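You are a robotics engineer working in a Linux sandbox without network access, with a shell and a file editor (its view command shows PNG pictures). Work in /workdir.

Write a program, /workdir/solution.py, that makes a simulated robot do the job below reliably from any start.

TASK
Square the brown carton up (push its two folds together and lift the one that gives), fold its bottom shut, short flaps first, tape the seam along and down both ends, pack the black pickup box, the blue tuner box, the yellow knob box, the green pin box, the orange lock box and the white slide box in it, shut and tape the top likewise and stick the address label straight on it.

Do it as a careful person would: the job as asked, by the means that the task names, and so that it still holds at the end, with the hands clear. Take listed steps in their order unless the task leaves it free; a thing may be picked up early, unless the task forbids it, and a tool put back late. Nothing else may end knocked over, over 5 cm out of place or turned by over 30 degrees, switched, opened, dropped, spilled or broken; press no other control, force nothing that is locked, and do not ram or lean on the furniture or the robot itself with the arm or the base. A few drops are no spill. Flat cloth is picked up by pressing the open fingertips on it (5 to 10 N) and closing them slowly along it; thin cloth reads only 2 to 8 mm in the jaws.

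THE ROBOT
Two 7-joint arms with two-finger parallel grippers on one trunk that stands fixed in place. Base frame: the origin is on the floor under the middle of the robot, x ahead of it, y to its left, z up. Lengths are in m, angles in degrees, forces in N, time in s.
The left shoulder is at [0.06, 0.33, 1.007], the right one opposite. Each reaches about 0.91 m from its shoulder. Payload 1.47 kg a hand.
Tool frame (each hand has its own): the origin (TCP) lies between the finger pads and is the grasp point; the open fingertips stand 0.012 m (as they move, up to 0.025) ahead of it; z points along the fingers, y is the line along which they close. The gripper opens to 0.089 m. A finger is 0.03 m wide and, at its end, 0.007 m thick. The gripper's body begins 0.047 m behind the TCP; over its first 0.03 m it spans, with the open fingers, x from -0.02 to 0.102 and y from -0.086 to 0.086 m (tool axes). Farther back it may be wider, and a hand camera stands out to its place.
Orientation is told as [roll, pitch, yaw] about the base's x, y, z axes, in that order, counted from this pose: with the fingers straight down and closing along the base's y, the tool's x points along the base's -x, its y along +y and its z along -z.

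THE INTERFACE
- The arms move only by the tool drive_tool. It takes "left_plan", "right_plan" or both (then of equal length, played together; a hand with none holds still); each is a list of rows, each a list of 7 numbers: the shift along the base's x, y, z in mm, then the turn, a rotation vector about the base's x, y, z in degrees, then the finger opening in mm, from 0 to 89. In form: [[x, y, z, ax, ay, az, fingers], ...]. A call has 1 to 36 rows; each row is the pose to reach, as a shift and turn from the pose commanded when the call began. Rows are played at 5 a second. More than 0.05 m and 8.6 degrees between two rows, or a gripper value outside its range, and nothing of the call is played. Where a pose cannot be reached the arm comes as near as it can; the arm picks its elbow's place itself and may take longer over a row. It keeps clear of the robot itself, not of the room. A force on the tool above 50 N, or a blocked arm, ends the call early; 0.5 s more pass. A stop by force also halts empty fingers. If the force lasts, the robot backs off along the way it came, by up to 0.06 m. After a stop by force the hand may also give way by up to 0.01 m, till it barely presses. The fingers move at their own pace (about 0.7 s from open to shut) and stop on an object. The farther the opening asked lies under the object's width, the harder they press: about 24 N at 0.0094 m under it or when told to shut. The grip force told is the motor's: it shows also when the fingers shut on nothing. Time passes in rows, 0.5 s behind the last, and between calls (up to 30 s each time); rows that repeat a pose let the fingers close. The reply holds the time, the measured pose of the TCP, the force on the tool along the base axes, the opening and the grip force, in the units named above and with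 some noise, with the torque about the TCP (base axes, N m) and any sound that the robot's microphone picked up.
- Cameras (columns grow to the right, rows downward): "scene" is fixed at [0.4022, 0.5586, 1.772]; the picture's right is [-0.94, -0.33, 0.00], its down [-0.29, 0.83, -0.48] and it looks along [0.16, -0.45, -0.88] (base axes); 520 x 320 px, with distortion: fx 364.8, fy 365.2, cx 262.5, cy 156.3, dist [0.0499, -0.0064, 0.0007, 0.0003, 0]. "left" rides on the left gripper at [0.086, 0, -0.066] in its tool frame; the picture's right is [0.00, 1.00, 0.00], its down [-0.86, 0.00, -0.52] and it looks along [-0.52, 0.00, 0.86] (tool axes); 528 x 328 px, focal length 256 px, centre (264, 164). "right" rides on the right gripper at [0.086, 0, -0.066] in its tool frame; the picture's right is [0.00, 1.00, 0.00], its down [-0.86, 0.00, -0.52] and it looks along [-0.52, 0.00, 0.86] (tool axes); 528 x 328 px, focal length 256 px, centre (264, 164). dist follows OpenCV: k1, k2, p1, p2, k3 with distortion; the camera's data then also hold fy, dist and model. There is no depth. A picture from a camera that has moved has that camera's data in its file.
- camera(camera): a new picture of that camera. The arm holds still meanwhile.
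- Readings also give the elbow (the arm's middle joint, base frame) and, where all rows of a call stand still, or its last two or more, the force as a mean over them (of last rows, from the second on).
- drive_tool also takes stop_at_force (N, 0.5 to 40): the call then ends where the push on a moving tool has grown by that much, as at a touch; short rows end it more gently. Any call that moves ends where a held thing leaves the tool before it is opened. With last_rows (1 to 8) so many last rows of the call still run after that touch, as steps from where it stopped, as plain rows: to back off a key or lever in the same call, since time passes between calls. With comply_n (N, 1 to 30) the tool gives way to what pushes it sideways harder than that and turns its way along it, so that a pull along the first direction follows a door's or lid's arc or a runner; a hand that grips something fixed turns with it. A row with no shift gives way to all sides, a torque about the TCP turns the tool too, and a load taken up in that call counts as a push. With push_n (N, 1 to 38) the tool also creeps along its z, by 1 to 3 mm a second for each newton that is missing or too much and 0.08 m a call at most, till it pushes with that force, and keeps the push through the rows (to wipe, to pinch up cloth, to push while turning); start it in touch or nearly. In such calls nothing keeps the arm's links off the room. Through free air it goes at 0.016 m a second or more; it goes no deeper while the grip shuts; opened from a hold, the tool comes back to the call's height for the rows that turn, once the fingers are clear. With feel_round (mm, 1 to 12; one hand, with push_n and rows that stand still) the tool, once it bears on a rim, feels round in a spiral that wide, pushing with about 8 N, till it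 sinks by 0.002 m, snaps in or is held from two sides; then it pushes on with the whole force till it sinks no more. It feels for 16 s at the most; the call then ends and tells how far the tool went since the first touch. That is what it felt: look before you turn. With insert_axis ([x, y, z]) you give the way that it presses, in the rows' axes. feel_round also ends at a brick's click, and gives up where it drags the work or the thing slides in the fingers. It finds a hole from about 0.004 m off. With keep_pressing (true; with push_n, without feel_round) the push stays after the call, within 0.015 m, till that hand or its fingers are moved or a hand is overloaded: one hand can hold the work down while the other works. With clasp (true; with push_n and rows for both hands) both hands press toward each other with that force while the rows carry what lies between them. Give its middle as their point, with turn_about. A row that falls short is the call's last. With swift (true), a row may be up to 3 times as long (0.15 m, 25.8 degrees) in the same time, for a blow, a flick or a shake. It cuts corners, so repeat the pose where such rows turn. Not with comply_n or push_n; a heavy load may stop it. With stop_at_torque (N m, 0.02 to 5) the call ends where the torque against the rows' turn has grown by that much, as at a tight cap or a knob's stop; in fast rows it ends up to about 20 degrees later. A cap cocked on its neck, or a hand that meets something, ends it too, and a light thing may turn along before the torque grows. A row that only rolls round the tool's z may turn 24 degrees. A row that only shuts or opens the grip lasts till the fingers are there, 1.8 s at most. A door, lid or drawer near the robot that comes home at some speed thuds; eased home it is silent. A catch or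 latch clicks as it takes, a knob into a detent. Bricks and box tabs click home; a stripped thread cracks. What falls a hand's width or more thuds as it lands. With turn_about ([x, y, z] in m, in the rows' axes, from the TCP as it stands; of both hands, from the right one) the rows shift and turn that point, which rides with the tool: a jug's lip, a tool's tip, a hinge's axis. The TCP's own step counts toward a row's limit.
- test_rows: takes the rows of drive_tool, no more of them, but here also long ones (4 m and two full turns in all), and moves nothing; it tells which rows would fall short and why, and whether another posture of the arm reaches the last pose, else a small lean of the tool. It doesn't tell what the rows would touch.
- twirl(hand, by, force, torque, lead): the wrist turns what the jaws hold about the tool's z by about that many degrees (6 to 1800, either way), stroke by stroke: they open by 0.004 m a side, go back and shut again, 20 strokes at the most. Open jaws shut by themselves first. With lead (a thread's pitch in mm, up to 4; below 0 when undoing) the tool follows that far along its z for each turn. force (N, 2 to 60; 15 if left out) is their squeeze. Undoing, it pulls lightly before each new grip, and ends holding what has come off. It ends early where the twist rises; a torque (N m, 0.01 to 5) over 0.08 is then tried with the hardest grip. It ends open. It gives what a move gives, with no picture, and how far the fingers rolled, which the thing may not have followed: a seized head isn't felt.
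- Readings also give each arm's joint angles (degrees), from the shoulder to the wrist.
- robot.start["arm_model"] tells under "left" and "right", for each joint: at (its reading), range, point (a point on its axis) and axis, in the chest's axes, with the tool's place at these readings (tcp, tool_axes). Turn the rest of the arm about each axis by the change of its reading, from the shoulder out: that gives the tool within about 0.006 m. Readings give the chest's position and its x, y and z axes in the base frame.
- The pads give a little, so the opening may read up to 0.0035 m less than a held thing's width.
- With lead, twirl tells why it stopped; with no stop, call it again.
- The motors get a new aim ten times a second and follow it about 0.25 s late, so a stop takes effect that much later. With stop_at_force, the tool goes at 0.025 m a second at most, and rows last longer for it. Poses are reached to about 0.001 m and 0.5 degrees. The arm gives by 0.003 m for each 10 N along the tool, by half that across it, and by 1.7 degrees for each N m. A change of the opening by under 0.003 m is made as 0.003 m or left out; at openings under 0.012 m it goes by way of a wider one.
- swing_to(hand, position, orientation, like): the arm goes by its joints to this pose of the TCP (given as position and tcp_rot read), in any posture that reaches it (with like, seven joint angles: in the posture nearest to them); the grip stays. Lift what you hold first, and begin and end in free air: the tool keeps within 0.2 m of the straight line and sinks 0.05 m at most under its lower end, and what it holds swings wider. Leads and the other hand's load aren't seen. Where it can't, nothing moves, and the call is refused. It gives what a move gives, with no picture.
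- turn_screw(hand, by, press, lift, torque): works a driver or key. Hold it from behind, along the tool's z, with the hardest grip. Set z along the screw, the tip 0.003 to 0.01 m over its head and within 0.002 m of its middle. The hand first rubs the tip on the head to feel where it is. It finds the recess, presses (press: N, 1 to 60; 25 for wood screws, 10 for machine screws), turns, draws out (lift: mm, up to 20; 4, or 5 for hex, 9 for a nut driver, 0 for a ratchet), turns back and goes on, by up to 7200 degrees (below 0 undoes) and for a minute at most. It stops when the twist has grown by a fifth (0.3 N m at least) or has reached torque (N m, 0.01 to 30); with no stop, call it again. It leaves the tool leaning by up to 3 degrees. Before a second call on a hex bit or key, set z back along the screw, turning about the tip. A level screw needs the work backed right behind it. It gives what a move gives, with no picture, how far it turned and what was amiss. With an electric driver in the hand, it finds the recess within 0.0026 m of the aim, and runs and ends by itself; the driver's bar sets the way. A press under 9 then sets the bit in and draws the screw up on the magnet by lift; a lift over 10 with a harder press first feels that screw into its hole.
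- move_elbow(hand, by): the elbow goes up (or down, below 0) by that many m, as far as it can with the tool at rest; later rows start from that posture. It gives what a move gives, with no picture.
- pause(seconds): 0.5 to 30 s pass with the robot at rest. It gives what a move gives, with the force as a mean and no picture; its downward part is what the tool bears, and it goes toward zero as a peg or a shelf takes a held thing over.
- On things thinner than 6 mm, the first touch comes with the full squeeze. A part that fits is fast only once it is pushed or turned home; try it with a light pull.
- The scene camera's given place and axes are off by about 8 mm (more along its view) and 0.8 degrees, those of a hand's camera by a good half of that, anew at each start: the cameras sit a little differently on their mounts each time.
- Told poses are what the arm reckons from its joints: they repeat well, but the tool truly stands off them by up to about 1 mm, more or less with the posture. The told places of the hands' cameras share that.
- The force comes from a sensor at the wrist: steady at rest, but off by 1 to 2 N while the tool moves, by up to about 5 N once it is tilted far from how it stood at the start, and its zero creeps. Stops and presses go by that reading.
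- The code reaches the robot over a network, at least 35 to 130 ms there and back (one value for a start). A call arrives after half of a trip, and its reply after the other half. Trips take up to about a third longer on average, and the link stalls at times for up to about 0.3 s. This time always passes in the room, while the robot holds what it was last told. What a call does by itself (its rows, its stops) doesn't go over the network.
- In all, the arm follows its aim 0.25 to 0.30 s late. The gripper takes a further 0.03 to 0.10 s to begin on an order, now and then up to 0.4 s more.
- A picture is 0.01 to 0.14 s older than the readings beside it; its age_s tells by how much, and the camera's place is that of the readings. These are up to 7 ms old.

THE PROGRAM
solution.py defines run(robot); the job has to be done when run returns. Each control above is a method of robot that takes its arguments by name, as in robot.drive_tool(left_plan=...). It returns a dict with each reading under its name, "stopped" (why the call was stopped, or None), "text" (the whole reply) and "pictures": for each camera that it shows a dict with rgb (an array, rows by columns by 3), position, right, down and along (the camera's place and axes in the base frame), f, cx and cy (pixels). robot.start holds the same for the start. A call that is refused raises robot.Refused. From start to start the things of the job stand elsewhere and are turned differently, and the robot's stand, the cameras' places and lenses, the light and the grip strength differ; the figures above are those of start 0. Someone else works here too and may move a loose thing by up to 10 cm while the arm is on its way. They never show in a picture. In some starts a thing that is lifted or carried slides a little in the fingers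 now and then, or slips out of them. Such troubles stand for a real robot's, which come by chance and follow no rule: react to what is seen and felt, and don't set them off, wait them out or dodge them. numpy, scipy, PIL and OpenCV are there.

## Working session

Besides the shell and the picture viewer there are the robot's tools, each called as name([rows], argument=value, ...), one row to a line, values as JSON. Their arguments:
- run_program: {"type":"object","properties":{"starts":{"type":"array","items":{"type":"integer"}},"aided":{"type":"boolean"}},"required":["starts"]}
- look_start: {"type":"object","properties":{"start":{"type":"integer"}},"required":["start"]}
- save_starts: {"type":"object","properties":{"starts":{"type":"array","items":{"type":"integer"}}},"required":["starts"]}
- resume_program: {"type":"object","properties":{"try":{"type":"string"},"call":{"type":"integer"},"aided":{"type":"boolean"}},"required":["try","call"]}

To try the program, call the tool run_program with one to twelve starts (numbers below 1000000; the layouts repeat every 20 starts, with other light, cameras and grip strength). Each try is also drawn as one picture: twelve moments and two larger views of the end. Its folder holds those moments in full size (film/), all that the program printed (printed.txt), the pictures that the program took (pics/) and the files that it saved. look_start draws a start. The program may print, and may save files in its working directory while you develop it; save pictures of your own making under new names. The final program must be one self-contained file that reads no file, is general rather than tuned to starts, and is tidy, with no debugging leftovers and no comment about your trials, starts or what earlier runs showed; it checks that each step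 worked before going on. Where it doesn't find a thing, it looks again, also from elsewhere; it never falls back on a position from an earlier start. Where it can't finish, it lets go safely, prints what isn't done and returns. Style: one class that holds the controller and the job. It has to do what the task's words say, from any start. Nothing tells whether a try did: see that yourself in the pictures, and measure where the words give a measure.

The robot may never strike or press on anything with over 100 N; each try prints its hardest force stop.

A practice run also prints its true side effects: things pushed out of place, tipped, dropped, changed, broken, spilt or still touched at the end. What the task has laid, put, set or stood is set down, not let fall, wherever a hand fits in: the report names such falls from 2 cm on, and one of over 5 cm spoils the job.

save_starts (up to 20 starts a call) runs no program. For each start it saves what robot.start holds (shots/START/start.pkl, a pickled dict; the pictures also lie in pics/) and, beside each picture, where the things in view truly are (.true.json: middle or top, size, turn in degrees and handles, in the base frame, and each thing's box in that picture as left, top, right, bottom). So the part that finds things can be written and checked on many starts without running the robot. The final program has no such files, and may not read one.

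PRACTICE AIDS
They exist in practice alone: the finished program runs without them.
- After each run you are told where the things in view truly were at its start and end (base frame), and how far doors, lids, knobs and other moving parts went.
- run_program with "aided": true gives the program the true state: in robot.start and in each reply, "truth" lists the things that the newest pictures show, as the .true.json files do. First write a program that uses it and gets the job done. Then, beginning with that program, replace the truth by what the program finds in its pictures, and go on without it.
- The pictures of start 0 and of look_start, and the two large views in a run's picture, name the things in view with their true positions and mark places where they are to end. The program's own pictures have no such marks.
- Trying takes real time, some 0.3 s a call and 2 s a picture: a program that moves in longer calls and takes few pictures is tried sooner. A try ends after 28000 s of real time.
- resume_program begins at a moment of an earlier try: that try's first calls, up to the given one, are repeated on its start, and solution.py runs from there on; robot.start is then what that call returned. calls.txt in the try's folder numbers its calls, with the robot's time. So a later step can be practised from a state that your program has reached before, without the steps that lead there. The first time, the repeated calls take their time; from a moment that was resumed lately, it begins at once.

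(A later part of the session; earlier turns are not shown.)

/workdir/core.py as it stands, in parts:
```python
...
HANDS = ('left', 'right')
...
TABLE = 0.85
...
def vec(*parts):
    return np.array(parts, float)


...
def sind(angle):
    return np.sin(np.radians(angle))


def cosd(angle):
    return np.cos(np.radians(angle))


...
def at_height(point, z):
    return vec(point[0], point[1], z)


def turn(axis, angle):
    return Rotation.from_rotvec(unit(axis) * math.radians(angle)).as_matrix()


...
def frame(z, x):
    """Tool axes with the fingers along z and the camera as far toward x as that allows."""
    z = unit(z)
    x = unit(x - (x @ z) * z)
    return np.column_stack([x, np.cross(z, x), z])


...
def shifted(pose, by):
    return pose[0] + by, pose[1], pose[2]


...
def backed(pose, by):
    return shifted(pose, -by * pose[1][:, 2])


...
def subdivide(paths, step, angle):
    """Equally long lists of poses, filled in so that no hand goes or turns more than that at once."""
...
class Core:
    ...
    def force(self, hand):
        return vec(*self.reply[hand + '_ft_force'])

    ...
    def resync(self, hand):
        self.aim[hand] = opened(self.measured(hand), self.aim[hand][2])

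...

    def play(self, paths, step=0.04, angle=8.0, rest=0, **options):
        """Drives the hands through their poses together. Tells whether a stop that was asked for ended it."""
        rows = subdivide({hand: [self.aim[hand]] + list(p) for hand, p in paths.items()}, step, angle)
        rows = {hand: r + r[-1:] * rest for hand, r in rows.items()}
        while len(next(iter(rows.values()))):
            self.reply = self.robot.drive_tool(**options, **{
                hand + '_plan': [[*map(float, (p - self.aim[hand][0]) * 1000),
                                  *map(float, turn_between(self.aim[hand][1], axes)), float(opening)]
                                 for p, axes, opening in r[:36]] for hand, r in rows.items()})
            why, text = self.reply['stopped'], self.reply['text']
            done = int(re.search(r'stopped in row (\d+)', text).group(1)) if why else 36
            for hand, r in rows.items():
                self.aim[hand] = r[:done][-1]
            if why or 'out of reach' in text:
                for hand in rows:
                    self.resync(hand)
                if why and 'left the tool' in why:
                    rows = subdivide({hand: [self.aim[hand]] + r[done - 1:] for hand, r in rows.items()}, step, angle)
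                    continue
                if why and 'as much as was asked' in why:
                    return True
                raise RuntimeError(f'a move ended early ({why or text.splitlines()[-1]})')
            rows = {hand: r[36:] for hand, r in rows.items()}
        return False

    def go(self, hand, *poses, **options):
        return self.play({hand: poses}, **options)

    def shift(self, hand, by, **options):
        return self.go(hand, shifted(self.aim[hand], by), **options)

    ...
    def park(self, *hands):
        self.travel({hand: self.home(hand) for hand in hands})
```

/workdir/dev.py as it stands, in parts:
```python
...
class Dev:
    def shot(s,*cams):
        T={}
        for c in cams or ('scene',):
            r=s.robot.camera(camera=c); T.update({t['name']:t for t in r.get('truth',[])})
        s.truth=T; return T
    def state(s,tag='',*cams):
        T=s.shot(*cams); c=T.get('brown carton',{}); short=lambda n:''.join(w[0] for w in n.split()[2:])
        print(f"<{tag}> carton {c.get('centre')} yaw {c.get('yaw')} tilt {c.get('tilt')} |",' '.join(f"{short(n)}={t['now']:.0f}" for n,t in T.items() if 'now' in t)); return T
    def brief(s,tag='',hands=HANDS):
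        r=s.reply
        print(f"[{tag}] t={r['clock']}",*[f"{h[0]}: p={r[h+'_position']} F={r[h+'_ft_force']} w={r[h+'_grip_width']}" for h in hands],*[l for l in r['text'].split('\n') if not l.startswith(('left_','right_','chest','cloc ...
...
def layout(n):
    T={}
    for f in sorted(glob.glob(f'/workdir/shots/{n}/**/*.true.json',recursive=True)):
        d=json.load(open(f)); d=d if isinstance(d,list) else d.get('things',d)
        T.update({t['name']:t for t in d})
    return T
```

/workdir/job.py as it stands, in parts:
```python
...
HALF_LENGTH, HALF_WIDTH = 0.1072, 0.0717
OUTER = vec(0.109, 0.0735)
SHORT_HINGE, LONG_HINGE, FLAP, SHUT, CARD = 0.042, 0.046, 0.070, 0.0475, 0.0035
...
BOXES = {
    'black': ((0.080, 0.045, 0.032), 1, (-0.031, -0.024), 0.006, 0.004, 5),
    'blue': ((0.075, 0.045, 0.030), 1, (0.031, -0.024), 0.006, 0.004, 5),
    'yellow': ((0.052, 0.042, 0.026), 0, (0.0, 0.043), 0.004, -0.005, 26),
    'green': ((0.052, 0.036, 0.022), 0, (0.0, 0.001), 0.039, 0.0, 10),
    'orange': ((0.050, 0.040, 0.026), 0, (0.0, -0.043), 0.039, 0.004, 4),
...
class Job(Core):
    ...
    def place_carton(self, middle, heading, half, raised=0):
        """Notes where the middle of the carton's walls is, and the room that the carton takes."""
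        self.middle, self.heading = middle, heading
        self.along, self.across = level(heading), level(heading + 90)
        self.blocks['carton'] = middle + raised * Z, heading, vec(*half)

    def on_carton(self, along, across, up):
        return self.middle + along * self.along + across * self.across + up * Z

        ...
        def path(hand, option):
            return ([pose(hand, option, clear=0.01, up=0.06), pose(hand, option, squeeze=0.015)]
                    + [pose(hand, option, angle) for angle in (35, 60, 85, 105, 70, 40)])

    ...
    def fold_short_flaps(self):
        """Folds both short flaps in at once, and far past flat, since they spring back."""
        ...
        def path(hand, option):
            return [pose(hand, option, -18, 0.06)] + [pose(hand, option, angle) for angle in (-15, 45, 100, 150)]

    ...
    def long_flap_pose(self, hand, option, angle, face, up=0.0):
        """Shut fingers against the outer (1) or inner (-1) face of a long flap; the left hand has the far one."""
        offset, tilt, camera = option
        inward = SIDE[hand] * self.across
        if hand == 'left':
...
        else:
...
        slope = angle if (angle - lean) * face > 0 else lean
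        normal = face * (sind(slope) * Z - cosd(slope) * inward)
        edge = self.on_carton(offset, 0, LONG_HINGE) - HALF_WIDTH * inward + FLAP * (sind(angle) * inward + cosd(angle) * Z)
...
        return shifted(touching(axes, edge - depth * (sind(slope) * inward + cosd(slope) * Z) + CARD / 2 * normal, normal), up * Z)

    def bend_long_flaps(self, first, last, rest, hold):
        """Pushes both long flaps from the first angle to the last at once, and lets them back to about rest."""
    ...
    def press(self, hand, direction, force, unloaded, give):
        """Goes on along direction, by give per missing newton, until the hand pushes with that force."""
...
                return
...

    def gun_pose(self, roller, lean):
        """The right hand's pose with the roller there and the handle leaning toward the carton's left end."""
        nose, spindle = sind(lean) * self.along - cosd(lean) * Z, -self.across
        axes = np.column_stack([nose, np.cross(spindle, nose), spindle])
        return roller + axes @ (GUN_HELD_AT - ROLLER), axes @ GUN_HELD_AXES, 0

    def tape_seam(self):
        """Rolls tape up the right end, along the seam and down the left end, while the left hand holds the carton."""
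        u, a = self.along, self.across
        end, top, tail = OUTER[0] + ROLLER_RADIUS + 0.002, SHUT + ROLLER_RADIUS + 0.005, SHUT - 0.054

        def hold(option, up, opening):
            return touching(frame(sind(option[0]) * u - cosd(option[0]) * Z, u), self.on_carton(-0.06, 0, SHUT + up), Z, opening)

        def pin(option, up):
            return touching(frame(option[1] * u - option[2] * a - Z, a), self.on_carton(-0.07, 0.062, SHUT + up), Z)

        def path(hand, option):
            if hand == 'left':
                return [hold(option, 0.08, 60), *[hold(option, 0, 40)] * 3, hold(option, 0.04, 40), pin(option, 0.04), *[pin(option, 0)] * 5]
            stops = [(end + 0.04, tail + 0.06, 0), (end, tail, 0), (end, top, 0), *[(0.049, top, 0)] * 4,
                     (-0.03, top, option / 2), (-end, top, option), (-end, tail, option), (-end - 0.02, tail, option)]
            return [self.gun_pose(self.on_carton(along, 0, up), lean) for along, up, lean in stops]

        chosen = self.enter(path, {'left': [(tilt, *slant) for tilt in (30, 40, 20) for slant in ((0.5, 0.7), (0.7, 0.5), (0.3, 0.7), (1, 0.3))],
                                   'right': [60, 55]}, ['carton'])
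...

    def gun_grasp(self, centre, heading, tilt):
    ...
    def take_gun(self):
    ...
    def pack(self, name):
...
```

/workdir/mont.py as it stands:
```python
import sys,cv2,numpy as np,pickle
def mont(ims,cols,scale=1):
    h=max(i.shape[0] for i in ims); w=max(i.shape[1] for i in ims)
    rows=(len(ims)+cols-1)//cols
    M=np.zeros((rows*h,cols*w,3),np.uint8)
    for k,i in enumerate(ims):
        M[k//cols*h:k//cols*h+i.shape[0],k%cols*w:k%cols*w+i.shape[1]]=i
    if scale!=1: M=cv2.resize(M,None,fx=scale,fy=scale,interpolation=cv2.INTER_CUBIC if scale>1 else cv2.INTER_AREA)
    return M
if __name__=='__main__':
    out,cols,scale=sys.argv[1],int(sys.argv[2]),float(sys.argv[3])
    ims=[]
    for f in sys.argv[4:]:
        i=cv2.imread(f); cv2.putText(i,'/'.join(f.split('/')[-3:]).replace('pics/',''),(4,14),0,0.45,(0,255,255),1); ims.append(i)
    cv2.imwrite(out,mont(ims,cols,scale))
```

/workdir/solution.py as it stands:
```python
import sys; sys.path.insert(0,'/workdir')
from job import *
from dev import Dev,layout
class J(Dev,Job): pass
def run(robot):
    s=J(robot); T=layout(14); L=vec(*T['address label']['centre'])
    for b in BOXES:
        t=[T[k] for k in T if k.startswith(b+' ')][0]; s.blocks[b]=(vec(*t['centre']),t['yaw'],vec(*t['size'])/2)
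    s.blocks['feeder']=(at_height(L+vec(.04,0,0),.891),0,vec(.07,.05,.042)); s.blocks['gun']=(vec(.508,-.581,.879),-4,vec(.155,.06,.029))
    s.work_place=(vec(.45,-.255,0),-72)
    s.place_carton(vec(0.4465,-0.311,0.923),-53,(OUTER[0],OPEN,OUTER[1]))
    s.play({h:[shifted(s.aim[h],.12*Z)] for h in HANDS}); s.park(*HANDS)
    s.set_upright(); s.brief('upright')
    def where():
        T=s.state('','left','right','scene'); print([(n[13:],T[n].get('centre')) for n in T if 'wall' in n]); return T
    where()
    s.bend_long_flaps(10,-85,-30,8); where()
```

resume_program(try="runs/045_start14", call=234, aided=true)

```text
start 14: the program crashed; ended at 369 s after 1 calls; force stops 0; side effects: none; picture: runs/047_start14/film.png
truly, at the start (base frame, m): brown carton middle [0.464, -0.237, 0.852], turned -79.0 degrees; black pickup box middle [0.36, -0.028, 0.866], turned -79.0 degrees; brown carton inside top [0.425, -0.244, 0.923], turned -79.0 degrees; blue tuner box middle [0.362, 0.112, 0.865], turned -70.0 degrees; yellow knob box middle [0.375, 0.217, 0.863], turned 93.0 degrees; green pin box middle [0.451, 0.009, 0.861], turned 152.0 degrees; orange lock box middle [0.543, 0.042, 0.863], turned -96.0 degrees; white slide box middle [0.478, 0.148, 0.865], turned 162.0 degrees; address label middle [0.62, -0.111, 0.932], turned -90.0 degrees; brown carton left bottom flap middle [0.381, -0.217, 0.858], turned to 0.0 degrees (shut 90.0, open 0.0); brown carton front bottom flap middle [0.384, -0.252, 0.852], turned to 0.0 degrees (shut 90.0, open 0.0); brown carton left wall middle [0.457, -0.203, 0.858], turned to 2.0 degrees (shut 90.0, open 0.0); brown carton back bottom flap middle [0.41, -0.39, 0.861], turned to 0.0 degrees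 (shut 90.0, open 0.0); brown carton left top flap middle [0.533, -0.188, 0.858], turned to 0.0 degrees (shut 90.0, open 0.0); brown carton back wall middle [0.49, -0.375, 0.861], turned to 178.0 degrees (shut 90.0, open 0.0); brown carton right bottom flap middle [0.42, -0.423, 0.854], turned to -0.0 degrees (shut 90.0, open 0.0)
truly, at the end (base frame, m): brown carton middle [0.445, -0.308, 0.995], turned -53.0 degrees; blue tuner box middle [0.362, 0.112, 0.865], turned -70.0 degrees; yellow knob box middle [0.375, 0.217, 0.863], turned 93.0 degrees; orange lock box middle [0.543, 0.042, 0.863], turned -96.0 degrees; white slide box middle [0.478, 0.148, 0.865], turned 162.0 degrees; brown carton right wall middle [0.511, -0.396, 0.923], turned to 87.3 degrees (shut 90.0, open 0.0); brown carton left wall middle [0.382, -0.226, 0.923], turned to 87.3 degrees (shut 90.0, open 0.0); brown carton right bottom flap middle [0.523, -0.342, 0.922], turned to 89.9 degrees (shut 90.0, open 0.0); brown carton right top flap middle [0.45, -0.443, 0.924], turned to -0.0 degrees (shut 90.0, open 0.0); brown carton left top flap middle [0.32, -0.273, 0.923], turned to -0.0 degrees (shut 90.0, open 0.0); brown carton front bottom flap middle [0.481, -0.281, 0.96], turned to 90.2 degrees (shut 90.0, open 0.0); brown carton front top flap middle [0.38, -0.357, 0.995], turned to 1.1 degrees (shut 90.0, open 0.0); red tape gun middle [0.508, -0.581, 0.879], turned -4.0 degrees; brown carton back bottom flap middle [0.485, -0.286, 0.887], turned to 90.0 degrees (shut 90.0, open 0.0); brown carton back wall middle [0.448, -0.313, 0.852], turned to 92.7 degrees (shut 90.0, open 0.0); brown carton back top flap middle [0.384, -0.363, 0.852], turned to 0.5 degrees (shut 90.0, open 0.0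)
truly, parts that move: brown carton left bottom flap turns from 90 (shut) to 0 (open) degrees: 0 at the start, 0 to 0 on the way, 0 at the end; brown carton front bottom flap turns from 90 (shut) to 0 (open) degrees: 0 at the start, 0 to 90.2 on the way, 90.2 at the end; brown carton left wall turns from 90 (shut) to 0 (open) degrees: 2 at the start, 2 to 87.3 on the way, 87.3 at the end; brown carton back bottom flap turns from 90 (shut) to 0 (open) degrees: 0 at the start, 0 to 90 on the way, 90 at the end; brown carton left top flap turns from 90 (shut) to 0 (open) degrees: 0 at the start, 0 to 0 on the way, -0 at the end; brown carton back wall turns from 90 (shut) to 0 (open) degrees: 178 at the start, 92.7 to 178 on the way, 92.7 at the end; brown carton right bottom flap turns from 90 (shut) to 0 (open) degrees: -0 at the start, -0 to 89.9 on the way, 89.9 at the end; brown carton right wall turns from 90 (shut) to 0 (open) degrees: 87.3 at the start, 87.3 to 87.3 on the way, 87.3 at the end
Traceback (most recent call last):
  File "solution.py", line 12, in run
    s.play({h:[shifted(s.aim[h],.12*Z)] for h in HANDS}); s.park(*HANDS)
    ~~~~~~^^^^^^^^^^^^^^^^^^^^^^^^^^^^^^^^^^^^^^^^^^^^^^
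  File "/workdir/core.py", line 309, in play
    raise RuntimeError(f'a move ended early ({why or text.splitlines()[-1]})')
RuntimeError: a move ended early (chest axes: [[1.0, 0.0, 0.0], [0.0, 1.0, 0.0], [0.0, 0.0, 1.0]])
```

```bash
cd /workdir && python3 - <<'E'
s=open('solution.py').read()
s=s.replace("    s.play({h:[shifted(s.aim[h],.12*Z)] for h in HANDS}); s.park(*HANDS)","""    try: s.play({h:[shifted(s.aim[h],.12*Z)] for h in HANDS})
    except RuntimeError: print(s.reply['stopped'],[l for l in s.reply['text'].splitlines() if not l.startswith(('left_','right_','chest'))])
    s.park(*HANDS)""")
open('solution.py','w').write(s)
E
```

```text
(no output)
```

resume_program(try="runs/045_start14", call=234, aided=true)

```text
start 14: the program ran to its end; ended at 440 s after 42 calls; force stops 0; side effects: none; picture: runs/048_start14/film.png
truly, at the start (base frame, m): brown carton middle [0.464, -0.237, 0.852], turned -79.0 degrees; black pickup box middle [0.36, -0.028, 0.866], turned -79.0 degrees; brown carton inside top [0.425, -0.244, 0.923], turned -79.0 degrees; blue tuner box middle [0.362, 0.112, 0.865], turned -70.0 degrees; yellow knob box middle [0.375, 0.217, 0.863], turned 93.0 degrees; green pin box middle [0.451, 0.009, 0.861], turned 152.0 degrees; orange lock box middle [0.543, 0.042, 0.863], turned -96.0 degrees; white slide box middle [0.478, 0.148, 0.865], turned 162.0 degrees; address label middle [0.62, -0.111, 0.932], turned -90.0 degrees; brown carton left bottom flap middle [0.381, -0.217, 0.858], turned to 0.0 degrees (shut 90.0, open 0.0); brown carton front bottom flap middle [0.384, -0.252, 0.852], turned to 0.0 degrees (shut 90.0, open 0.0); brown carton left wall middle [0.457, -0.203, 0.858], turned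 to 2.0 degrees (shut 90.0, open 0.0); brown carton back bottom flap middle [0.41, -0.39, 0.861], turned to 0.0 degrees (shut 90.0, open 0.0); brown carton left top flap middle [0.533, -0.188, 0.858], turned to 0.0 degrees (shut 90.0, open 0.0); brown carton back wall middle [0.49, -0.375, 0.861], turned to 178.0 degrees (shut 90.0, open 0.0); brown carton right bottom flap middle [0.42, -0.423, 0.854], turned to -0.0 degrees (shut 90.0, open 0.0)
truly, at the end (base frame, m): brown carton middle [0.546, -0.219, 0.897], turned -72.0 degrees; black pickup box middle [0.36, -0.028, 0.866], turned -79.0 degrees; brown carton inside top [0.478, -0.241, 0.858], turned -72.0 degrees; orange lock box middle [0.543, 0.042, 0.863], turned -96.0 degrees; white slide box middle [0.478, 0.148, 0.865], turned 162.0 degrees; address label middle [0.62, -0.111, 0.932], turned -90.0 degrees; brown carton back top flap middle [0.386, -0.277, 0.968], turned to -46.5 degrees (shut 90.0, open 0.0); brown carton front top flap middle [0.569, -0.212, 0.969], turned to -42.7 degrees (shut 90.0, open 0.0); brown carton left top flap middle [0.446, -0.143, 0.975], turned to -0.0 degrees (shut 90.0, open 0.0); brown carton right top flap middle [0.511, -0.346, 0.975], turned to -0.0 degrees (shut 90.0, open 0.0); brown carton back wall middle [0.411, -0.269, 0.897], turned to 92.7 degrees (shut 90.0, open 0.0); brown carton left wall middle [0.446, -0.143, 0.897], turned to 87.3 degrees (shut 90.0, open 0.0); brown carton front bottom flap middle [0.512, -0.23, 0.852], turned to 90.1 degrees (shut 90.0, open 0.0); brown carton left bottom flap middle [0.458, -0.176, 0.856], turned to 89.8 degrees (shut 90.0, open 0.0); brown carton right wall middle [0.511, -0.346, 0.897], turned to 87.3 degrees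 (shut 90.0, open 0.0); brown carton back bottom flap middle [0.445, -0.258, 0.852], turned to 90.0 degrees (shut 90.0, open 0.0)
truly, parts that move: brown carton left bottom flap turns from 90 (shut) to 0 (open) degrees: 0 at the start, 0 to 89.9 on the way, 89.8 at the end; brown carton front bottom flap turns from 90 (shut) to 0 (open) degrees: 0 at the start, 0 to 90.2 on the way, 90.1 at the end; brown carton left wall turns from 90 (shut) to 0 (open) degrees: 2 at the start, 2 to 87.3 on the way, 87.3 at the end; brown carton back bottom flap turns from 90 (shut) to 0 (open) degrees: 0 at the start, 0 to 90 on the way, 90 at the end; brown carton left top flap turns from 90 (shut) to 0 (open) degrees: 0 at the start, 0 to 0 on the way, -0 at the end; brown carton back wall turns from 90 (shut) to 0 (open) degrees: 178 at the start, 92.7 to 178 on the way, 92.7 at the end; brown carton right bottom flap turns from 90 (shut) to 0 (open) degrees: -0 at the start, -0 to 89.9 on the way, 89.9 at the end; brown carton right wall turns from 90 (shut) to 0 (open) degrees: 87.3 at the start, 87.3 to 87.3 on the way, 87.3 at the end
None ['clock: 369.1', 'right hand out of reach, approached as far as the arm can: row 2 (row 2: the arm is stretched; short by 0.009 m and 0.0 degrees)', "left joints allow a turn about the tool's z of: [40.0, -360.0]", "right joints allow a turn about the tool's z of: [120.0, -230.0]"]
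   <lambda>: [(0, -40, 1)] cost 1.2 L 0.0 R 1.2 gap 501
   <lambda>: [(-0.02, 45.0, 1.0)] cost 856.3 L 711.2 R 0.0 gap -96
       l: strain 0.3@1.0/9 q=[68, 54, 28, 72, -115, 91, 30] short 1 column -101@0.5
   set_upright: [(0, -40, 1)] cost 1.2 L 0.0 R 1.2 gap 501
[upright] t=403.8 l: p=[0.2998, 0.4991, 1.1996] F=[0.2, 0.2, -0.3] w=0.0496 r: p=[0.5321, -0.2757, 1.0521] F=[-0.7, 0.5, -0.4] w=0.03
<> carton [0.518, -0.229, 0.897] yaw -72.0 tilt 90 | ftf=-0 rtf=-0 btf=0 rw=87 ltf=-0 bw=93 bbf=90 fbf=90 lw=87 lbf=90 rbf=90
[('right wall', [0.484, -0.356, 0.898]), ('back wall', [0.383, -0.28, 0.898]), ('left wall', [0.417, -0.153, 0.898])]
   bend_long_flaps: [(-0.03, 30.0, 1.0), (-0.03, 25.0, 1.0)] cost 2.0 L 0.5 R 1.3 gap 39
<> carton [0.546, -0.219, 0.897] yaw -72.0 tilt 90 | btf=-46 ftf=-43 ltf=-0 rtf=-0 bw=93 lw=87 fbf=90 lbf=90 rw=87 bbf=90
[('back wall', [0.411, -0.269, 0.897]), ('left wall', [0.446, -0.143, 0.897]), ('right wall', [0.511, -0.346, 0.897])]
```

```bash
cd /workdir; ls runs/048_start14/film runs/048_start14/pics; tail -22 runs/048_start14/calls.txt | tr '\n' ';'; python3 mont.py v/m.png 3 0.8 $(ls runs/048_start14/film/*.png | tail -7 | awk 'NR%2==1') $(ls runs/048_start14/pics/*.png | tail -3 | head -2)
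```

```text
runs/048_start14/film:
00_367s.png
01_367s.png
02_367s.png
03_388s.png
04_388s.png
05_404s.png
06_404s.png
07_428s.png
08_428s.png
09_440s.png
10_440s.png
11_440s.png

runs/048_start14/pics:
295_scene.json
295_scene.png
318_left.json
318_left.png
319_right.json
319_right.png
320_scene.json
320_scene.png
337_left.json
337_left.png
338_right.json
338_right.png
339_scene.json
339_scene.png
255 403.8 s drive_tool;256 403.9 s camera;257 404.0 s camera;258 404.1 s camera;259 405.9 s swing_to;260 407.3 s swing_to;261 409.0 s swing_to;262 410.5 s swing_to;263 412.1 s swing_to;264 414.4 s swing_to;265 416.6 s swing_to;266 418.1 s swing_to;267 419.5 s swing_to;268 421.0 s swing_to;269 423.2 s drive_tool;270 428.2 s drive_tool;271 436.8 s pause;272 438.9 s drive_tool;273 439.9 s drive_tool;274 440.0 s camera;275 440.1 s camera;276 440.2 s camera;
```

View /workdir/v/m.png

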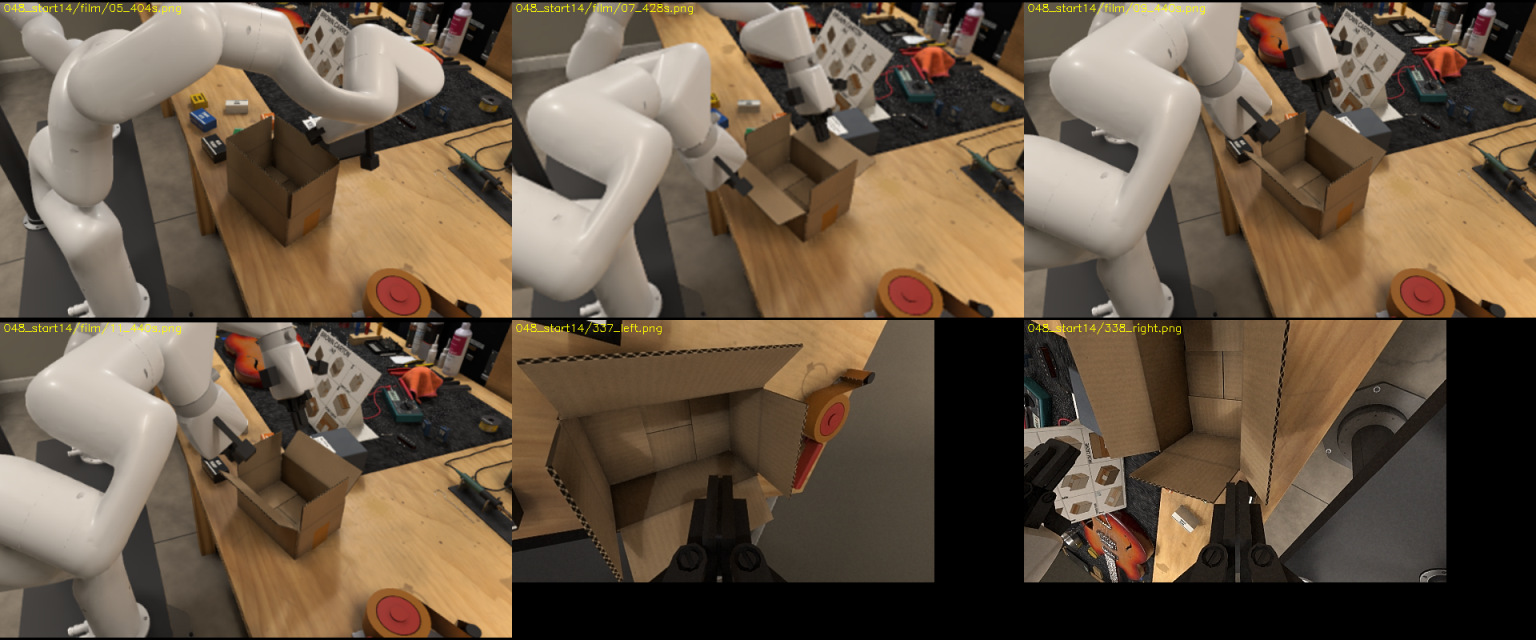

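```bash
cd /workdir && python3 - <<'E'
s=open('job.py').read()
s=s.replace("""            axes, lean = frame(sind(tilt) * self.along - cosd(tilt) * Z, camera * self.across), 0
""","""            axes, lean, half = frame(sind(tilt) * self.along - cosd(tilt) * Z, camera * self.across), 0, 0.015
""").replace("""            axes, lean = frame(sind(tilt) * self.across - cosd(tilt) * Z, camera * self.along), -tilt
""","""            axes, lean, half = frame(sind(tilt) * self.across - cosd(tilt) * Z, camera * self.along), -tilt, 0.007
""").replace("depth = np.interp(angle, [0, 90], [0.018, 0.02 if hand == 'left' else 0.035])","depth = 0.02 + half * abs(sind(slope - lean))")
open('job.py','w').write(s)
s=open('core.py').read()
a=s.index("            why, text = "); b=s.index("            rows = {hand: r[36:]")
s=s[:a]+'''            why, text = self.reply['stopped'], self.reply['text']
            short = re.search(r'row (\\d+): [^)]*short by ([\\d.]+) m and ([\\d.]+)', text)
            done = int(re.search(r'stopped in row (\\d+)', text).group(1)) if why else int(short.group(1)) if short else 36
            for hand, r in rows.items():
                self.aim[hand] = r[:done][-1]
            if why or short:
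                for hand in rows:
                    self.resync(hand)
                if why and 'left the tool' in why:
                    rows = subdivide({hand: [self.aim[hand]] + r[done - 1:] for hand, r in rows.items()}, step, angle)
                    continue
                if (why and 'as much as was asked' in why) or (short and loose):
                    return True
                raise RuntimeError(f'a move ended early ({why or short.group(0)})')
'''+s[b:]
s=s.replace("rest=0, **options):\n        \"\"\"Drives the hands through their poses together. Tells whether a stop that was asked for ended it.\"\"\"","rest=0, loose=False, **options):\n        \"\"\"Drives the hands through their poses together.\n\n        Tells whether it ended early: by a stop that was asked for or, if loose, at the end of an arm's reach.\"\"\"")
open('core.py','w').write(s)
E
cat > solution.py <<'E'
import sys; sys.path.insert(0,'/workdir')
from job import *
from dev import Dev,layout
class J(Dev,Job): pass
def run(robot):
    s=J(robot); T=layout(14); L=vec(*T['address label']['centre'])
    for b in BOXES:
        t=[T[k] for k in T if k.startswith(b+' ')][0]; s.blocks[b]=(vec(*t['centre']),t['yaw'],vec(*t['size'])/2)
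    s.blocks['feeder']=(at_height(L+vec(.04,0,0),.891),0,vec(.07,.05,.042)); s.blocks['gun']=(vec(.508,-.581,.879),-4,vec(.155,.06,.029))
    s.place_carton(vec(0.4785,-0.2442,TABLE+SHUT),-72,(OUTER[0],.125,.082),.034)
    s.park('left')
    for b in BOXES:
        s.pack(b); T=s.shot('right'); print([(n[:5],(1000*(turn(Z,72)@(vec(*t['centre'])-vec(0.4785,-0.2442,TABLE)))).round().tolist(),t['yaw'],t['tilt']) for n,t in T.items() if n.endswith('box') and n.split()[0] not in s.blocks])
    T=s.state('','right','scene'); print([(n[13:],T[n].get('centre')) for n in T if 'wall' in n])
E
```

```text
(no output)
```

resume_program(try="runs/048_start14", call=276, aided=true)

```text
start 14: the program ran to its end; ended at 608 s after 100 calls; force stops 0; side effects: none; picture: runs/049_start14/film.png
truly, at the start (base frame, m): brown carton middle [0.464, -0.237, 0.852], turned -79.0 degrees; black pickup box middle [0.36, -0.028, 0.866], turned -79.0 degrees; brown carton inside top [0.425, -0.244, 0.923], turned -79.0 degrees; blue tuner box middle [0.362, 0.112, 0.865], turned -70.0 degrees; yellow knob box middle [0.375, 0.217, 0.863], turned 93.0 degrees; green pin box middle [0.451, 0.009, 0.861], turned 152.0 degrees; orange lock box middle [0.543, 0.042, 0.863], turned -96.0 degrees; white slide box middle [0.478, 0.148, 0.865], turned 162.0 degrees; address label middle [0.62, -0.111, 0.932], turned -90.0 degrees; brown carton left bottom flap middle [0.381, -0.217, 0.858], turned to 0.0 degrees (shut 90.0, open 0.0); brown carton front bottom flap middle [0.384, -0.252, 0.852], turned to 0.0 degrees (shut 90.0, open 0.0); brown carton left wall middle [0.457, -0.203, 0.858], turned to 2.0 degrees (shut 90.0, open 0.0); brown carton back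 bottom flap middle [0.41, -0.39, 0.861], turned to 0.0 degrees (shut 90.0, open 0.0); brown carton left top flap middle [0.533, -0.188, 0.858], turned to 0.0 degrees (shut 90.0, open 0.0); brown carton back wall middle [0.49, -0.375, 0.861], turned to 178.0 degrees (shut 90.0, open 0.0); brown carton right bottom flap middle [0.42, -0.423, 0.854], turned to -0.0 degrees (shut 90.0, open 0.0)
truly, at the end (base frame, m): brown carton middle [0.545, -0.218, 0.897], turned -72.0 degrees; black pickup box middle [0.445, -0.223, 0.872], turned -161.0 degrees; brown carton inside top [0.477, -0.24, 0.858], turned -72.0 degrees; blue tuner box middle [0.466, -0.279, 0.871], turned 18.0 degrees; yellow knob box middle [0.52, -0.23, 0.867], turned 108.0 degrees; green pin box middle [0.481, -0.244, 0.898], turned 108.0 degrees; orange lock box middle [0.498, -0.092, 0.863], turned -85.0 degrees; white slide box middle [0.518, -0.23, 0.894], turned 108.0 degrees; address label middle [0.62, -0.111, 0.932], turned -90.0 degrees; brown carton front top flap middle [0.568, -0.211, 0.969], turned to -42.7 degrees (shut 90.0, open 0.0); brown carton left top flap middle [0.445, -0.141, 0.975], turned to -0.4 degrees (shut 90.0, open 0.0); brown carton right top flap middle [0.51, -0.345, 0.975], turned to -0.2 degrees (shut 90.0, open 0.0); brown carton back top flap middle [0.386, -0.276, 0.968], turned to -46.5 degrees (shut 90.0, open 0.0); brown carton back wall middle [0.41, -0.268, 0.897], turned to 92.7 degrees (shut 90.0, open 0.0); brown carton left wall middle [0.445, -0.141, 0.897], turned to 87.3 degrees (shut 90.0, open 0.0); brown carton right wall middle [0.51, -0.345, 0.897], turned to 87.3 degrees (shut 90.0, open 0.0)
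truly, parts that move: brown carton left bottom flap turns from 90 (shut) to 0 (open) degrees: 0 at the start, 0 to 89.8 on the way, 89.7 at the end; brown carton front bottom flap turns from 90 (shut) to 0 (open) degrees: 0 at the start, 0 to 90.1 on the way, 90.1 at the end; brown carton left wall turns from 90 (shut) to 0 (open) degrees: 2 at the start, 2 to 87.3 on the way, 87.3 at the end; brown carton back bottom flap turns from 90 (shut) to 0 (open) degrees: 0 at the start, 0 to 90 on the way, 90 at the end; brown carton left top flap turns from 90 (shut) to 0 (open) degrees: 0 at the start, -0.4 to 0 on the way, -0.4 at the end; brown carton back wall turns from 90 (shut) to 0 (open) degrees: 178 at the start, 92.7 to 178 on the way, 92.7 at the end; brown carton right bottom flap turns from 90 (shut) to 0 (open) degrees: -0 at the start, -0 to 89.8 on the way, 89.7 at the end; brown carton right wall turns from 90 (shut) to 0 (open) degrees: 87.3 at the start, 87.3 to 87.3 on the way, 87.3 at the end
] t=517.9 r: p=[0.5051, -0.2357, 0.8986] F=[-0.3, 0.7, 0.0] w=0.0512
   off [ 0.1 -0.   7. ]
[open] t=521.2 r: p=[0.5053, -0.2356, 0.893] F=[0.1, 0.7, 0.3] w=0.0592
[('black', [-31.0, -25.0, 22.0], -161.0, 7), ('blue ', [29.0, -23.0, 21.0], 18.0, 7), ('yello', [-1.0, 44.0, 17.0], 108.0, 0)]
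   pack: [1] cost 211.0 L 116.7 R 0.0 gap -71
       l: strain 26.7@6.0/8 q=[48, 71, -19, 11, 15, 119, 72] short 46 orange 28@1.0
   pack: [-1] cost 0.7 L 0.0 R 0.7 gap 358
   pack: [-1] cost 0.7 L 0.0 R 0.7 gap 358
[grip] t=538.8 r: p=[0.4492, 0.005, 0.8801] F=[-0.3, 0.5, 0.4] w=0.0512
[in] t=545.0 r: p=[0.4756, -0.2454, 0.9311] F=[-0.3, 0.3, 0.3] w=0.0512
   off [ 0.2 -0.  -1.1]
[open] t=548.8 r: p=[0.476, -0.2451, 0.9179] F=[-0.2, 0.4, 0.3] w=0.0596
[('black', [-31.0, -25.0, 22.0], -161.0, 7), ('blue ', [29.0, -23.0, 21.0], 18.0, 7), ('yello', [-1.0, 44.0, 17.0], 108.0, 0), ('green', [1.0, 2.0, 48.0], 108.0, 2)]
   pack: [1] cost 249.8 L 164.2 R 0.0 gap -67
       l: strain 35.2@7.0/8 q=[-121, -75, 33, 3, 142, 107, 73] short 65 table 21@1.0
   pack: [1] cost 0.6 L 0.0 R 0.6 gap 384
   pack: [1] cost 0.6 L 0.0 R 0.6 gap 384
[grip] t=570.6 r: p=[0.5461, 0.0412, 0.884] F=[-0.4, 0.0, 1.2] w=0.05
[in] t=577.5 r: p=[0.4398, -0.2572, 0.9358] F=[-0.5, 0.2, 0.8] w=0.0393
   off [ 0.  0. -8.]
[open] t=581.4 r: p=[0.4398, -0.257, 0.9157] F=[-0.4, 0.1, 0.2] w=0.0565
[('black', [-31.0, -25.0, 22.0], -161.0, 7), ('blue ', [29.0, -23.0, 21.0], 18.0, 7), ('yello', [-1.0, 44.0, 17.0], 108.0, 0), ('green', [1.0, 2.0, 48.0], 108.0, 2), ('orang', [-139.0, 66.0, 13.0], -85.0, 0)]
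   pack: [-1] cost 254.3 L 147.1 R 0.0 gap -78
       l: strain 31.6@6.0/8 q=[55, 74, -11, 8, -6, 119, 66] short 59 table 37@1.0
   pack: [-1] cost 0.5 L 0.0 R 0.5 gap 300
   pack: [-1] cost 0.5 L 0.0 R 0.5 gap 300
[grip] t=594.5 r: p=[0.4748, 0.1422, 0.8838] F=[0.2, -0.2, 0.6] w=0.068
[in] t=601.5 r: p=[0.5137, -0.2323, 0.9257] F=[-0.3, 0.6, -0.8] w=0.068
   off [-1.   0.7 -0.2]
[open] t=605.2 r: p=[0.5132, -0.2319, 0.9136] F=[-0.3, 1.1, 0.5] w=0.0752
[('black', [-31.0, -25.0, 22.0], -161.0, 7), ('blue ', [29.0, -23.0, 21.0], 18.0, 7), ('yello', [-1.0, 44.0, 17.0], 108.0, 0), ('green', [1.0, 2.0, 48.0], 108.0, 2), ('orang', [-139.0, 66.0, 13.0], -85.0, 0), ('white', [-1.0, 42.0, 44.0], 108.0, 0)]
<> carton [0.545, -0.218, 0.897] yaw -72.0 tilt 90 | ftf=-43 ltf=-0 rtf=-0 btf=-46 bw=93 lw=87 rw=87
[('back wall', [0.41, -0.268, 0.897]), ('left wall', [0.445, -0.141, 0.897]), ('right wall', [0.51, -0.345, 0.897])]
```

```bash
cd /workdir; tail -1 runs/049_start14/calls.txt; python3 - <<'E'
s=open('job.py').read()
s=s.replace("""        self.play({hand: path(hand, chosen[hand])[1:] for hand in HANDS})
""","""        self.go('left', hold(chosen['left'], 0.05, 60))
        bare = self.force('left')
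        self.go('left', hold(chosen['left'], -0.002, 40), step=0.005)
        self.press('left', -Z, 9, bare, 0.0005)
        self.go('right', self.gun_pose(self.on_carton(end + 0.02, 0, tail), 0), step=0.015, rest=2)
        unloaded = self.force('right')
        self.go('right', self.gun_pose(self.on_carton(end, 0, tail), 0), step=0.006)
        depth = self.press('right', -u, 5.5, unloaded, 0.0015)
        depth = self.roll([(end, up, 0) for up in np.linspace(tail, SHUT - 0.005, 4)], -u, 5.5, unloaded, depth)
        corner = [(OUTER[0] + (end - OUTER[0] - depth * cosd(angle)) * cosd(angle), SHUT + (top - SHUT - 0.007) * sind(angle))
                  for angle in (0, 30, 60, 90)]
        self.go('right', *[self.gun_pose(self.on_carton(along, 0, up), 0) for along, up in corner], step=0.004)
        depth = 0.007 + self.press('right', -Z, 8, unloaded, 0.0007)
        depth = self.roll([(along, top, 0) for along in np.linspace(OUTER[0], 0.049, 4)], -Z, 8, unloaded, depth)
        self.go('left', hold(chosen['left'], 0.04, 40), step=0.01)
        self.go('left', pin(chosen['left'], 0.04), pin(chosen['left'], 0.01), rest=2)
        bare = self.force('left')
        self.go('left', pin(chosen['left'], -0.003), step=0.004)
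        self.press('left', -Z, 15, bare, 0.0005)
        lean = chosen['right']
        stops = zip(np.linspace(0.049, -OUTER[0], 8), np.linspace(0, lean, 8))
        depth = self.roll([(along, top, tilt) for along, tilt in stops], -Z, 8, unloaded, depth)
        corner = [(-OUTER[0] - (end - OUTER[0] - 0.005) * sind(angle), SHUT + (top - SHUT - depth) * cosd(angle)) for angle in (30, 60, 90)]
        self.go('right', *[self.gun_pose(self.on_carton(along, 0, up), lean) for along, up in corner], step=0.004)
        depth = 0.005 + self.press('right', u, 6, unloaded, 0.0007)
        self.roll([(-end, up, lean) for up in np.linspace(SHUT, tail, 4)], u, 6, unloaded, depth)
        self.go('right', self.gun_pose(self.on_carton(-end - 0.02, 0, tail), lean), step=0.006)
        self.go('right', self.gun_pose(self.on_carton(-end - 0.02, -0.02, top + 0.04), lean), step=0.02)
        self.go('left', backed(self.aim['left'], 0.06), step=0.02)

    def roll(self, stops, direction, force, unloaded, depth):
        \"\"\"Rolls through the stops (along, up, lean), pressed in by depth, which is kept such that it gives the force.\"\"\"
        for along, up, lean in stops[1:]:
            self.go('right', self.gun_pose(self.on_carton(along, 0, up) + depth * direction, lean), step=0.006, angle=3, rest=1)
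            push = (unloaded - self.force('right')) @ direction
            print(f'      roll {1000*along:.0f} {1000*up:.0f} depth {1000*depth:.1f} push {push:.1f} L {self.force("left")} rips', self.reply['text'].count('rip'))
            depth += self.press('right', direction, force, unloaded, 0.0007)
        return depth
""")
s=s.replace("""        for _ in range(10):
            missing = force + (self.force(hand) - unloaded) @ direction
            if abs(missing) < 0.15 * force:
                return
            self.shift(hand, direction * np.clip(missing * give, -0.005, 0.005), step=0.004)
""","""        gone = 0
        for _ in range(12):
            missing = force + (self.force(hand) - unloaded) @ direction
            if abs(missing) < 0.17 * force:
                return gone
            by = np.clip(missing * give, -0.005, 0.005)
            self.shift(hand, by * direction, rest=1)
            gone += by
""").replace("until the hand pushes with that force.","until the hand pushes with that force. Tells how far.")
s=s.replace(""".count('rip'))""",""".split('heard')[1:])""")
open('job.py','w').write(s)
E
cat > solution.py <<'E'
import sys; sys.path.insert(0,'/workdir')
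from job import *
from dev import Dev,layout
class J(Dev,Job): pass
def run(robot):
    s=J(robot); T=layout(14); L=vec(*T['address label']['centre'])
    s.blocks['feeder']=(at_height(L+vec(.04,0,0),.891),0,vec(.07,.05,.042)); s.blocks['gun']=(vec(.508,-.581,.879),-4,vec(.155,.06,.029))
    s.place_carton(vec(0.4775,-0.243,TABLE+SHUT),-72,(OUTER[0],.125,.082),.034)
    def where():
        T=s.state('','left','right','scene'); W=[(n[13:],T[n].get('centre')) for n in T if 'wall' in n]; print(W)
        c=np.mean([vec(*p)+{'left wall':s.along*HALF_LENGTH,'right wall':-s.along*HALF_LENGTH,'back wall':s.across*HALF_WIDTH}[n] for n,p in W],0); print('centre',c.round(4))
        s.place_carton(at_height(c,TABLE+SHUT),T['brown carton']['yaw'] if 'brown carton' in T else s.heading,(OUTER[0],.125,.082),.034)
    s.fold_short_flaps(); where()
    s.bend_long_flaps(-60,96,40,3); where()
    s.park('left'); s.take_gun(); s.brief('gun'); s.shot('right')
    s.tape_seam(); where()
E
```

```text
376 607.8 s camera
```

resume_program(try="runs/049_start14", call=376, aided=true)

```text
start 14: the program crashed; ended at 731 s after 73 calls; force stops 0; side effects: sh carton left top is still touched; picture: runs/050_start14/film.png
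truly, at the start (base frame, m): brown carton middle [0.464, -0.237, 0.852], turned -79.0 degrees; black pickup box middle [0.36, -0.028, 0.866], turned -79.0 degrees; brown carton inside top [0.425, -0.244, 0.923], turned -79.0 degrees; blue tuner box middle [0.362, 0.112, 0.865], turned -70.0 degrees; yellow knob box middle [0.375, 0.217, 0.863], turned 93.0 degrees; green pin box middle [0.451, 0.009, 0.861], turned 152.0 degrees; orange lock box middle [0.543, 0.042, 0.863], turned -96.0 degrees; white slide box middle [0.478, 0.148, 0.865], turned 162.0 degrees; address label middle [0.62, -0.111, 0.932], turned -90.0 degrees; brown carton left bottom flap middle [0.381, -0.217, 0.858], turned to 0.0 degrees (shut 90.0, open 0.0); brown carton front bottom flap middle [0.384, -0.252, 0.852], turned to 0.0 degrees (shut 90.0, open 0.0); brown carton left wall middle [0.457, -0.203, 0.858], turned to 2.0 degrees (shut 90.0, open 0.0); brown carton back bottom flap middle [0.41, -0.39, 0.861], turned to 0.0 degrees (shut 90.0, open 0.0); brown carton left top flap middle [0.533, -0.188, 0.858], turned to 0.0 degrees (shut 90.0, open 0.0); brown carton back wall middle [0.49, -0.375, 0.861], turned to 178.0 degrees (shut 90.0, open 0.0); brown carton right bottom flap middle [0.42, -0.423, 0.854], turned to -0.0 degrees (shut 90.0, open 0.0)
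truly, at the end (base frame, m): brown carton middle [0.488, -0.223, 0.897], turned -46.0 degrees; black pickup box middle [0.4, -0.274, 0.872], turned -134.0 degrees; blue tuner box middle [0.443, -0.314, 0.871], turned 45.0 degrees; yellow knob box middle [0.465, -0.238, 0.866], turned 136.0 degrees; green pin box middle [0.449, -0.251, 0.897], turned 134.0 degrees; orange lock box middle [0.396, -0.382, 0.863], turned -59.0 degrees; white slide box middle [0.496, -0.261, 0.891], turned 137.0 degrees; address label middle [0.62, -0.111, 0.932], turned -90.0 degrees; brown carton left top flap middle [0.381, -0.215, 0.912], turned to 139.3 degrees (shut 90.0, open 0.0); brown carton left wall middle [0.364, -0.199, 0.897], turned to 87.3 degrees (shut 90.0, open 0.0); brown carton left bottom flap middle [0.39, -0.223, 0.855], turned to 89.7 degrees (shut 90.0, open 0.0); brown carton back wall middle [0.39, -0.328, 0.897], turned to 92.7 degrees (shut 90.0, open 0.0); brown carton back bottom flap middle [0.415, -0.303, 0.852], turned to 90.0 degrees (shut 90.0, open 0.0); brown carton front top flap middle [0.502, -0.209, 0.973], turned to -33.7 degrees (shut 90.0, open 0.0); brown carton back top flap middle [0.365, -0.352, 0.95], turned to -78.2 degrees (shut 90.0, open 0.0); brown carton right top flap middle [0.488, -0.327, 0.941], turned to 86.6 degrees (shut 90.0, open 0.0)
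truly, parts that move: brown carton left bottom flap turns from 90 (shut) to 0 (open) degrees: 0 at the start, 0 to 89.8 on the way, 89.7 at the end; brown carton front bottom flap turns from 90 (shut) to 0 (open) degrees: 0 at the start, 0 to 90.1 on the way, 90 at the end; brown carton left wall turns from 90 (shut) to 0 (open) degrees: 2 at the start, 2 to 87.3 on the way, 87.3 at the end; brown carton back bottom flap turns from 90 (shut) to 0 (open) degrees: 0 at the start, 0 to 90 on the way, 90 at the end; brown carton left top flap turns from 90 (shut) to 0 (open) degrees: 0 at the start, -0.4 to 141.7 on the way, 139.3 at the end; brown carton back wall turns from 90 (shut) to 0 (open) degrees: 178 at the start, 92.7 to 178 on the way, 92.7 at the end; brown carton right bottom flap turns from 90 (shut) to 0 (open) degrees: -0 at the start, -0 to 89.8 on the way, 89.7 at the end; brown carton back top flap turns from 90 (shut) to 0 (open) degrees: -46.5 at the start, -145.1 to -46.5 on the way, -78.2 at the end
   fold_short_flaps: [(21, 0, 1), (21, 0, 1)] cost 1.1 L 0.5 R 0.4 gap 48
   posture asked [-19.   3.  49. 103. -14.  73. -22.] got [ -9.   3.  39. 103. -14.  73. -23.]
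   refused left [-26.  20.  83. 102. -17.  57. -12.]
<> carton [0.556, -0.194, 0.897] yaw -61.0 tilt 90 | ltf=85 rtf=87 btf=-71 ftf=-43 lw=87 rw=87 bw=93
[('left wall', [0.443, -0.138, 0.897]), ('right wall', [0.547, -0.325, 0.897]), ('back wall', [0.434, -0.269, 0.897])]
centre [ 0.4974 -0.2366  0.897 ]
   bend_long_flaps: [(-0.03, 30.0, 1.0), (-0.03, 35.0, 1.0)] cost 1.7 L 0.4 R 1.1 gap 33
<> carton [0.488, -0.223, 0.897] yaw -46.0 tilt 90 | ftf=-34 ltf=85 rtf=87 btf=-78 lw=87 bw=93 lbf=90 rw=87
[('left wall', [0.364, -0.199, 0.897]), ('back wall', [0.39, -0.328, 0.897]), ('right wall', [0.514, -0.352, 0.897])]
centre [ 0.4436 -0.2814  0.897 ]
   take_gun: [0] cost 0.5 L 0.0 R 0.5 gap 510
[gun] t=698.5 l: p=[0.3003, 0.4997, 1.2] F=[-0.1, -0.3, -0.6] w=0.0 r: p=[0.4545, -0.5965, 1.0302] F=[-0.1, 0.7, 0.3] w=0.0
   tape_seam: [(30.0, 0.7, 0.5), 55] cost 19.7 L 0.5 R 18.5 gap 24
       l: strain 0.1@5.0/11 q=[13, 12, 39, 113, 31, 26, 61] short 1 feeder 89@6.5 | r: strain 13.9@7.5/11 q=[4, -52, 30, 135, -178, -39, -27] short 3 table 40@1.0
Traceback (most recent call last):
  File "solution.py", line 16, in run
    s.tape_seam(); where()
    ~~~~~~~~~~~^^
  File "/workdir/job.py", line 241, in tape_seam
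    self.press('left', -Z, 9, bare, 0.0005)
    ~~~~~~~~~~^^^^^^^^^^^^^^^^^^^^^^^^^^^^^
  File "/workdir/job.py", line 210, in press
    raise RuntimeError('the hand finds nothing to press on')
RuntimeError: the hand finds nothing to press on
```

```bash
cd /workdir && ls runs/050_start14/film | tr '\n' ' '; sed -n '377,420p' runs/050_start14/calls.txt | awk '{printf "%s:%s:%s ",$1,$2,substr($4,1,2)}'; python3 mont.py v/m.png 3 0.9 $(ls runs/050_start14/film/*.png | sed -n '2,7p')
```

```text
00_440s.png 01_464s.png 02_491s.png 03_518s.png 04_547s.png 05_576s.png 06_610s.png 07_647s.png 08_651s.png 09_676s.png 10_714s.png 11_731s.png 377:611.7:sw 378:613.2:sw 379:614.4:sw 380:616.5:sw 381:617.9:sw 382:619.4:sw 383:621.6:sw 384:623.8:sw 385:625.6:sw 386:626.9:sw 387:628.1:sw 388:629.8:sw 389:631.4:sw 390:633.6:dr 391:636.9:dr 392:647.5:pa 393:649.9:dr 394:651.0:dr 395:651.1:ca 396:651.2:ca 397:651.3:ca 398:652.5:sw 399:653.9:sw 400:655.3:sw 401:656.6:sw 402:658.2:sw 403:659.7:sw 404:661.3:sw 405:662.8:sw 406:664.2:dr 407:669.3:dr 408:672.9:pa 409:674.9:dr 410:676.0:dr 411:676.1:ca 412:676.2:ca 413:676.3:ca 414:678.5:sw 415:680.0:sw 416:682.2:sw 417:683.6:sw 418:685.2:sw 419:686.8:sw 420:689.0:sw 
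```

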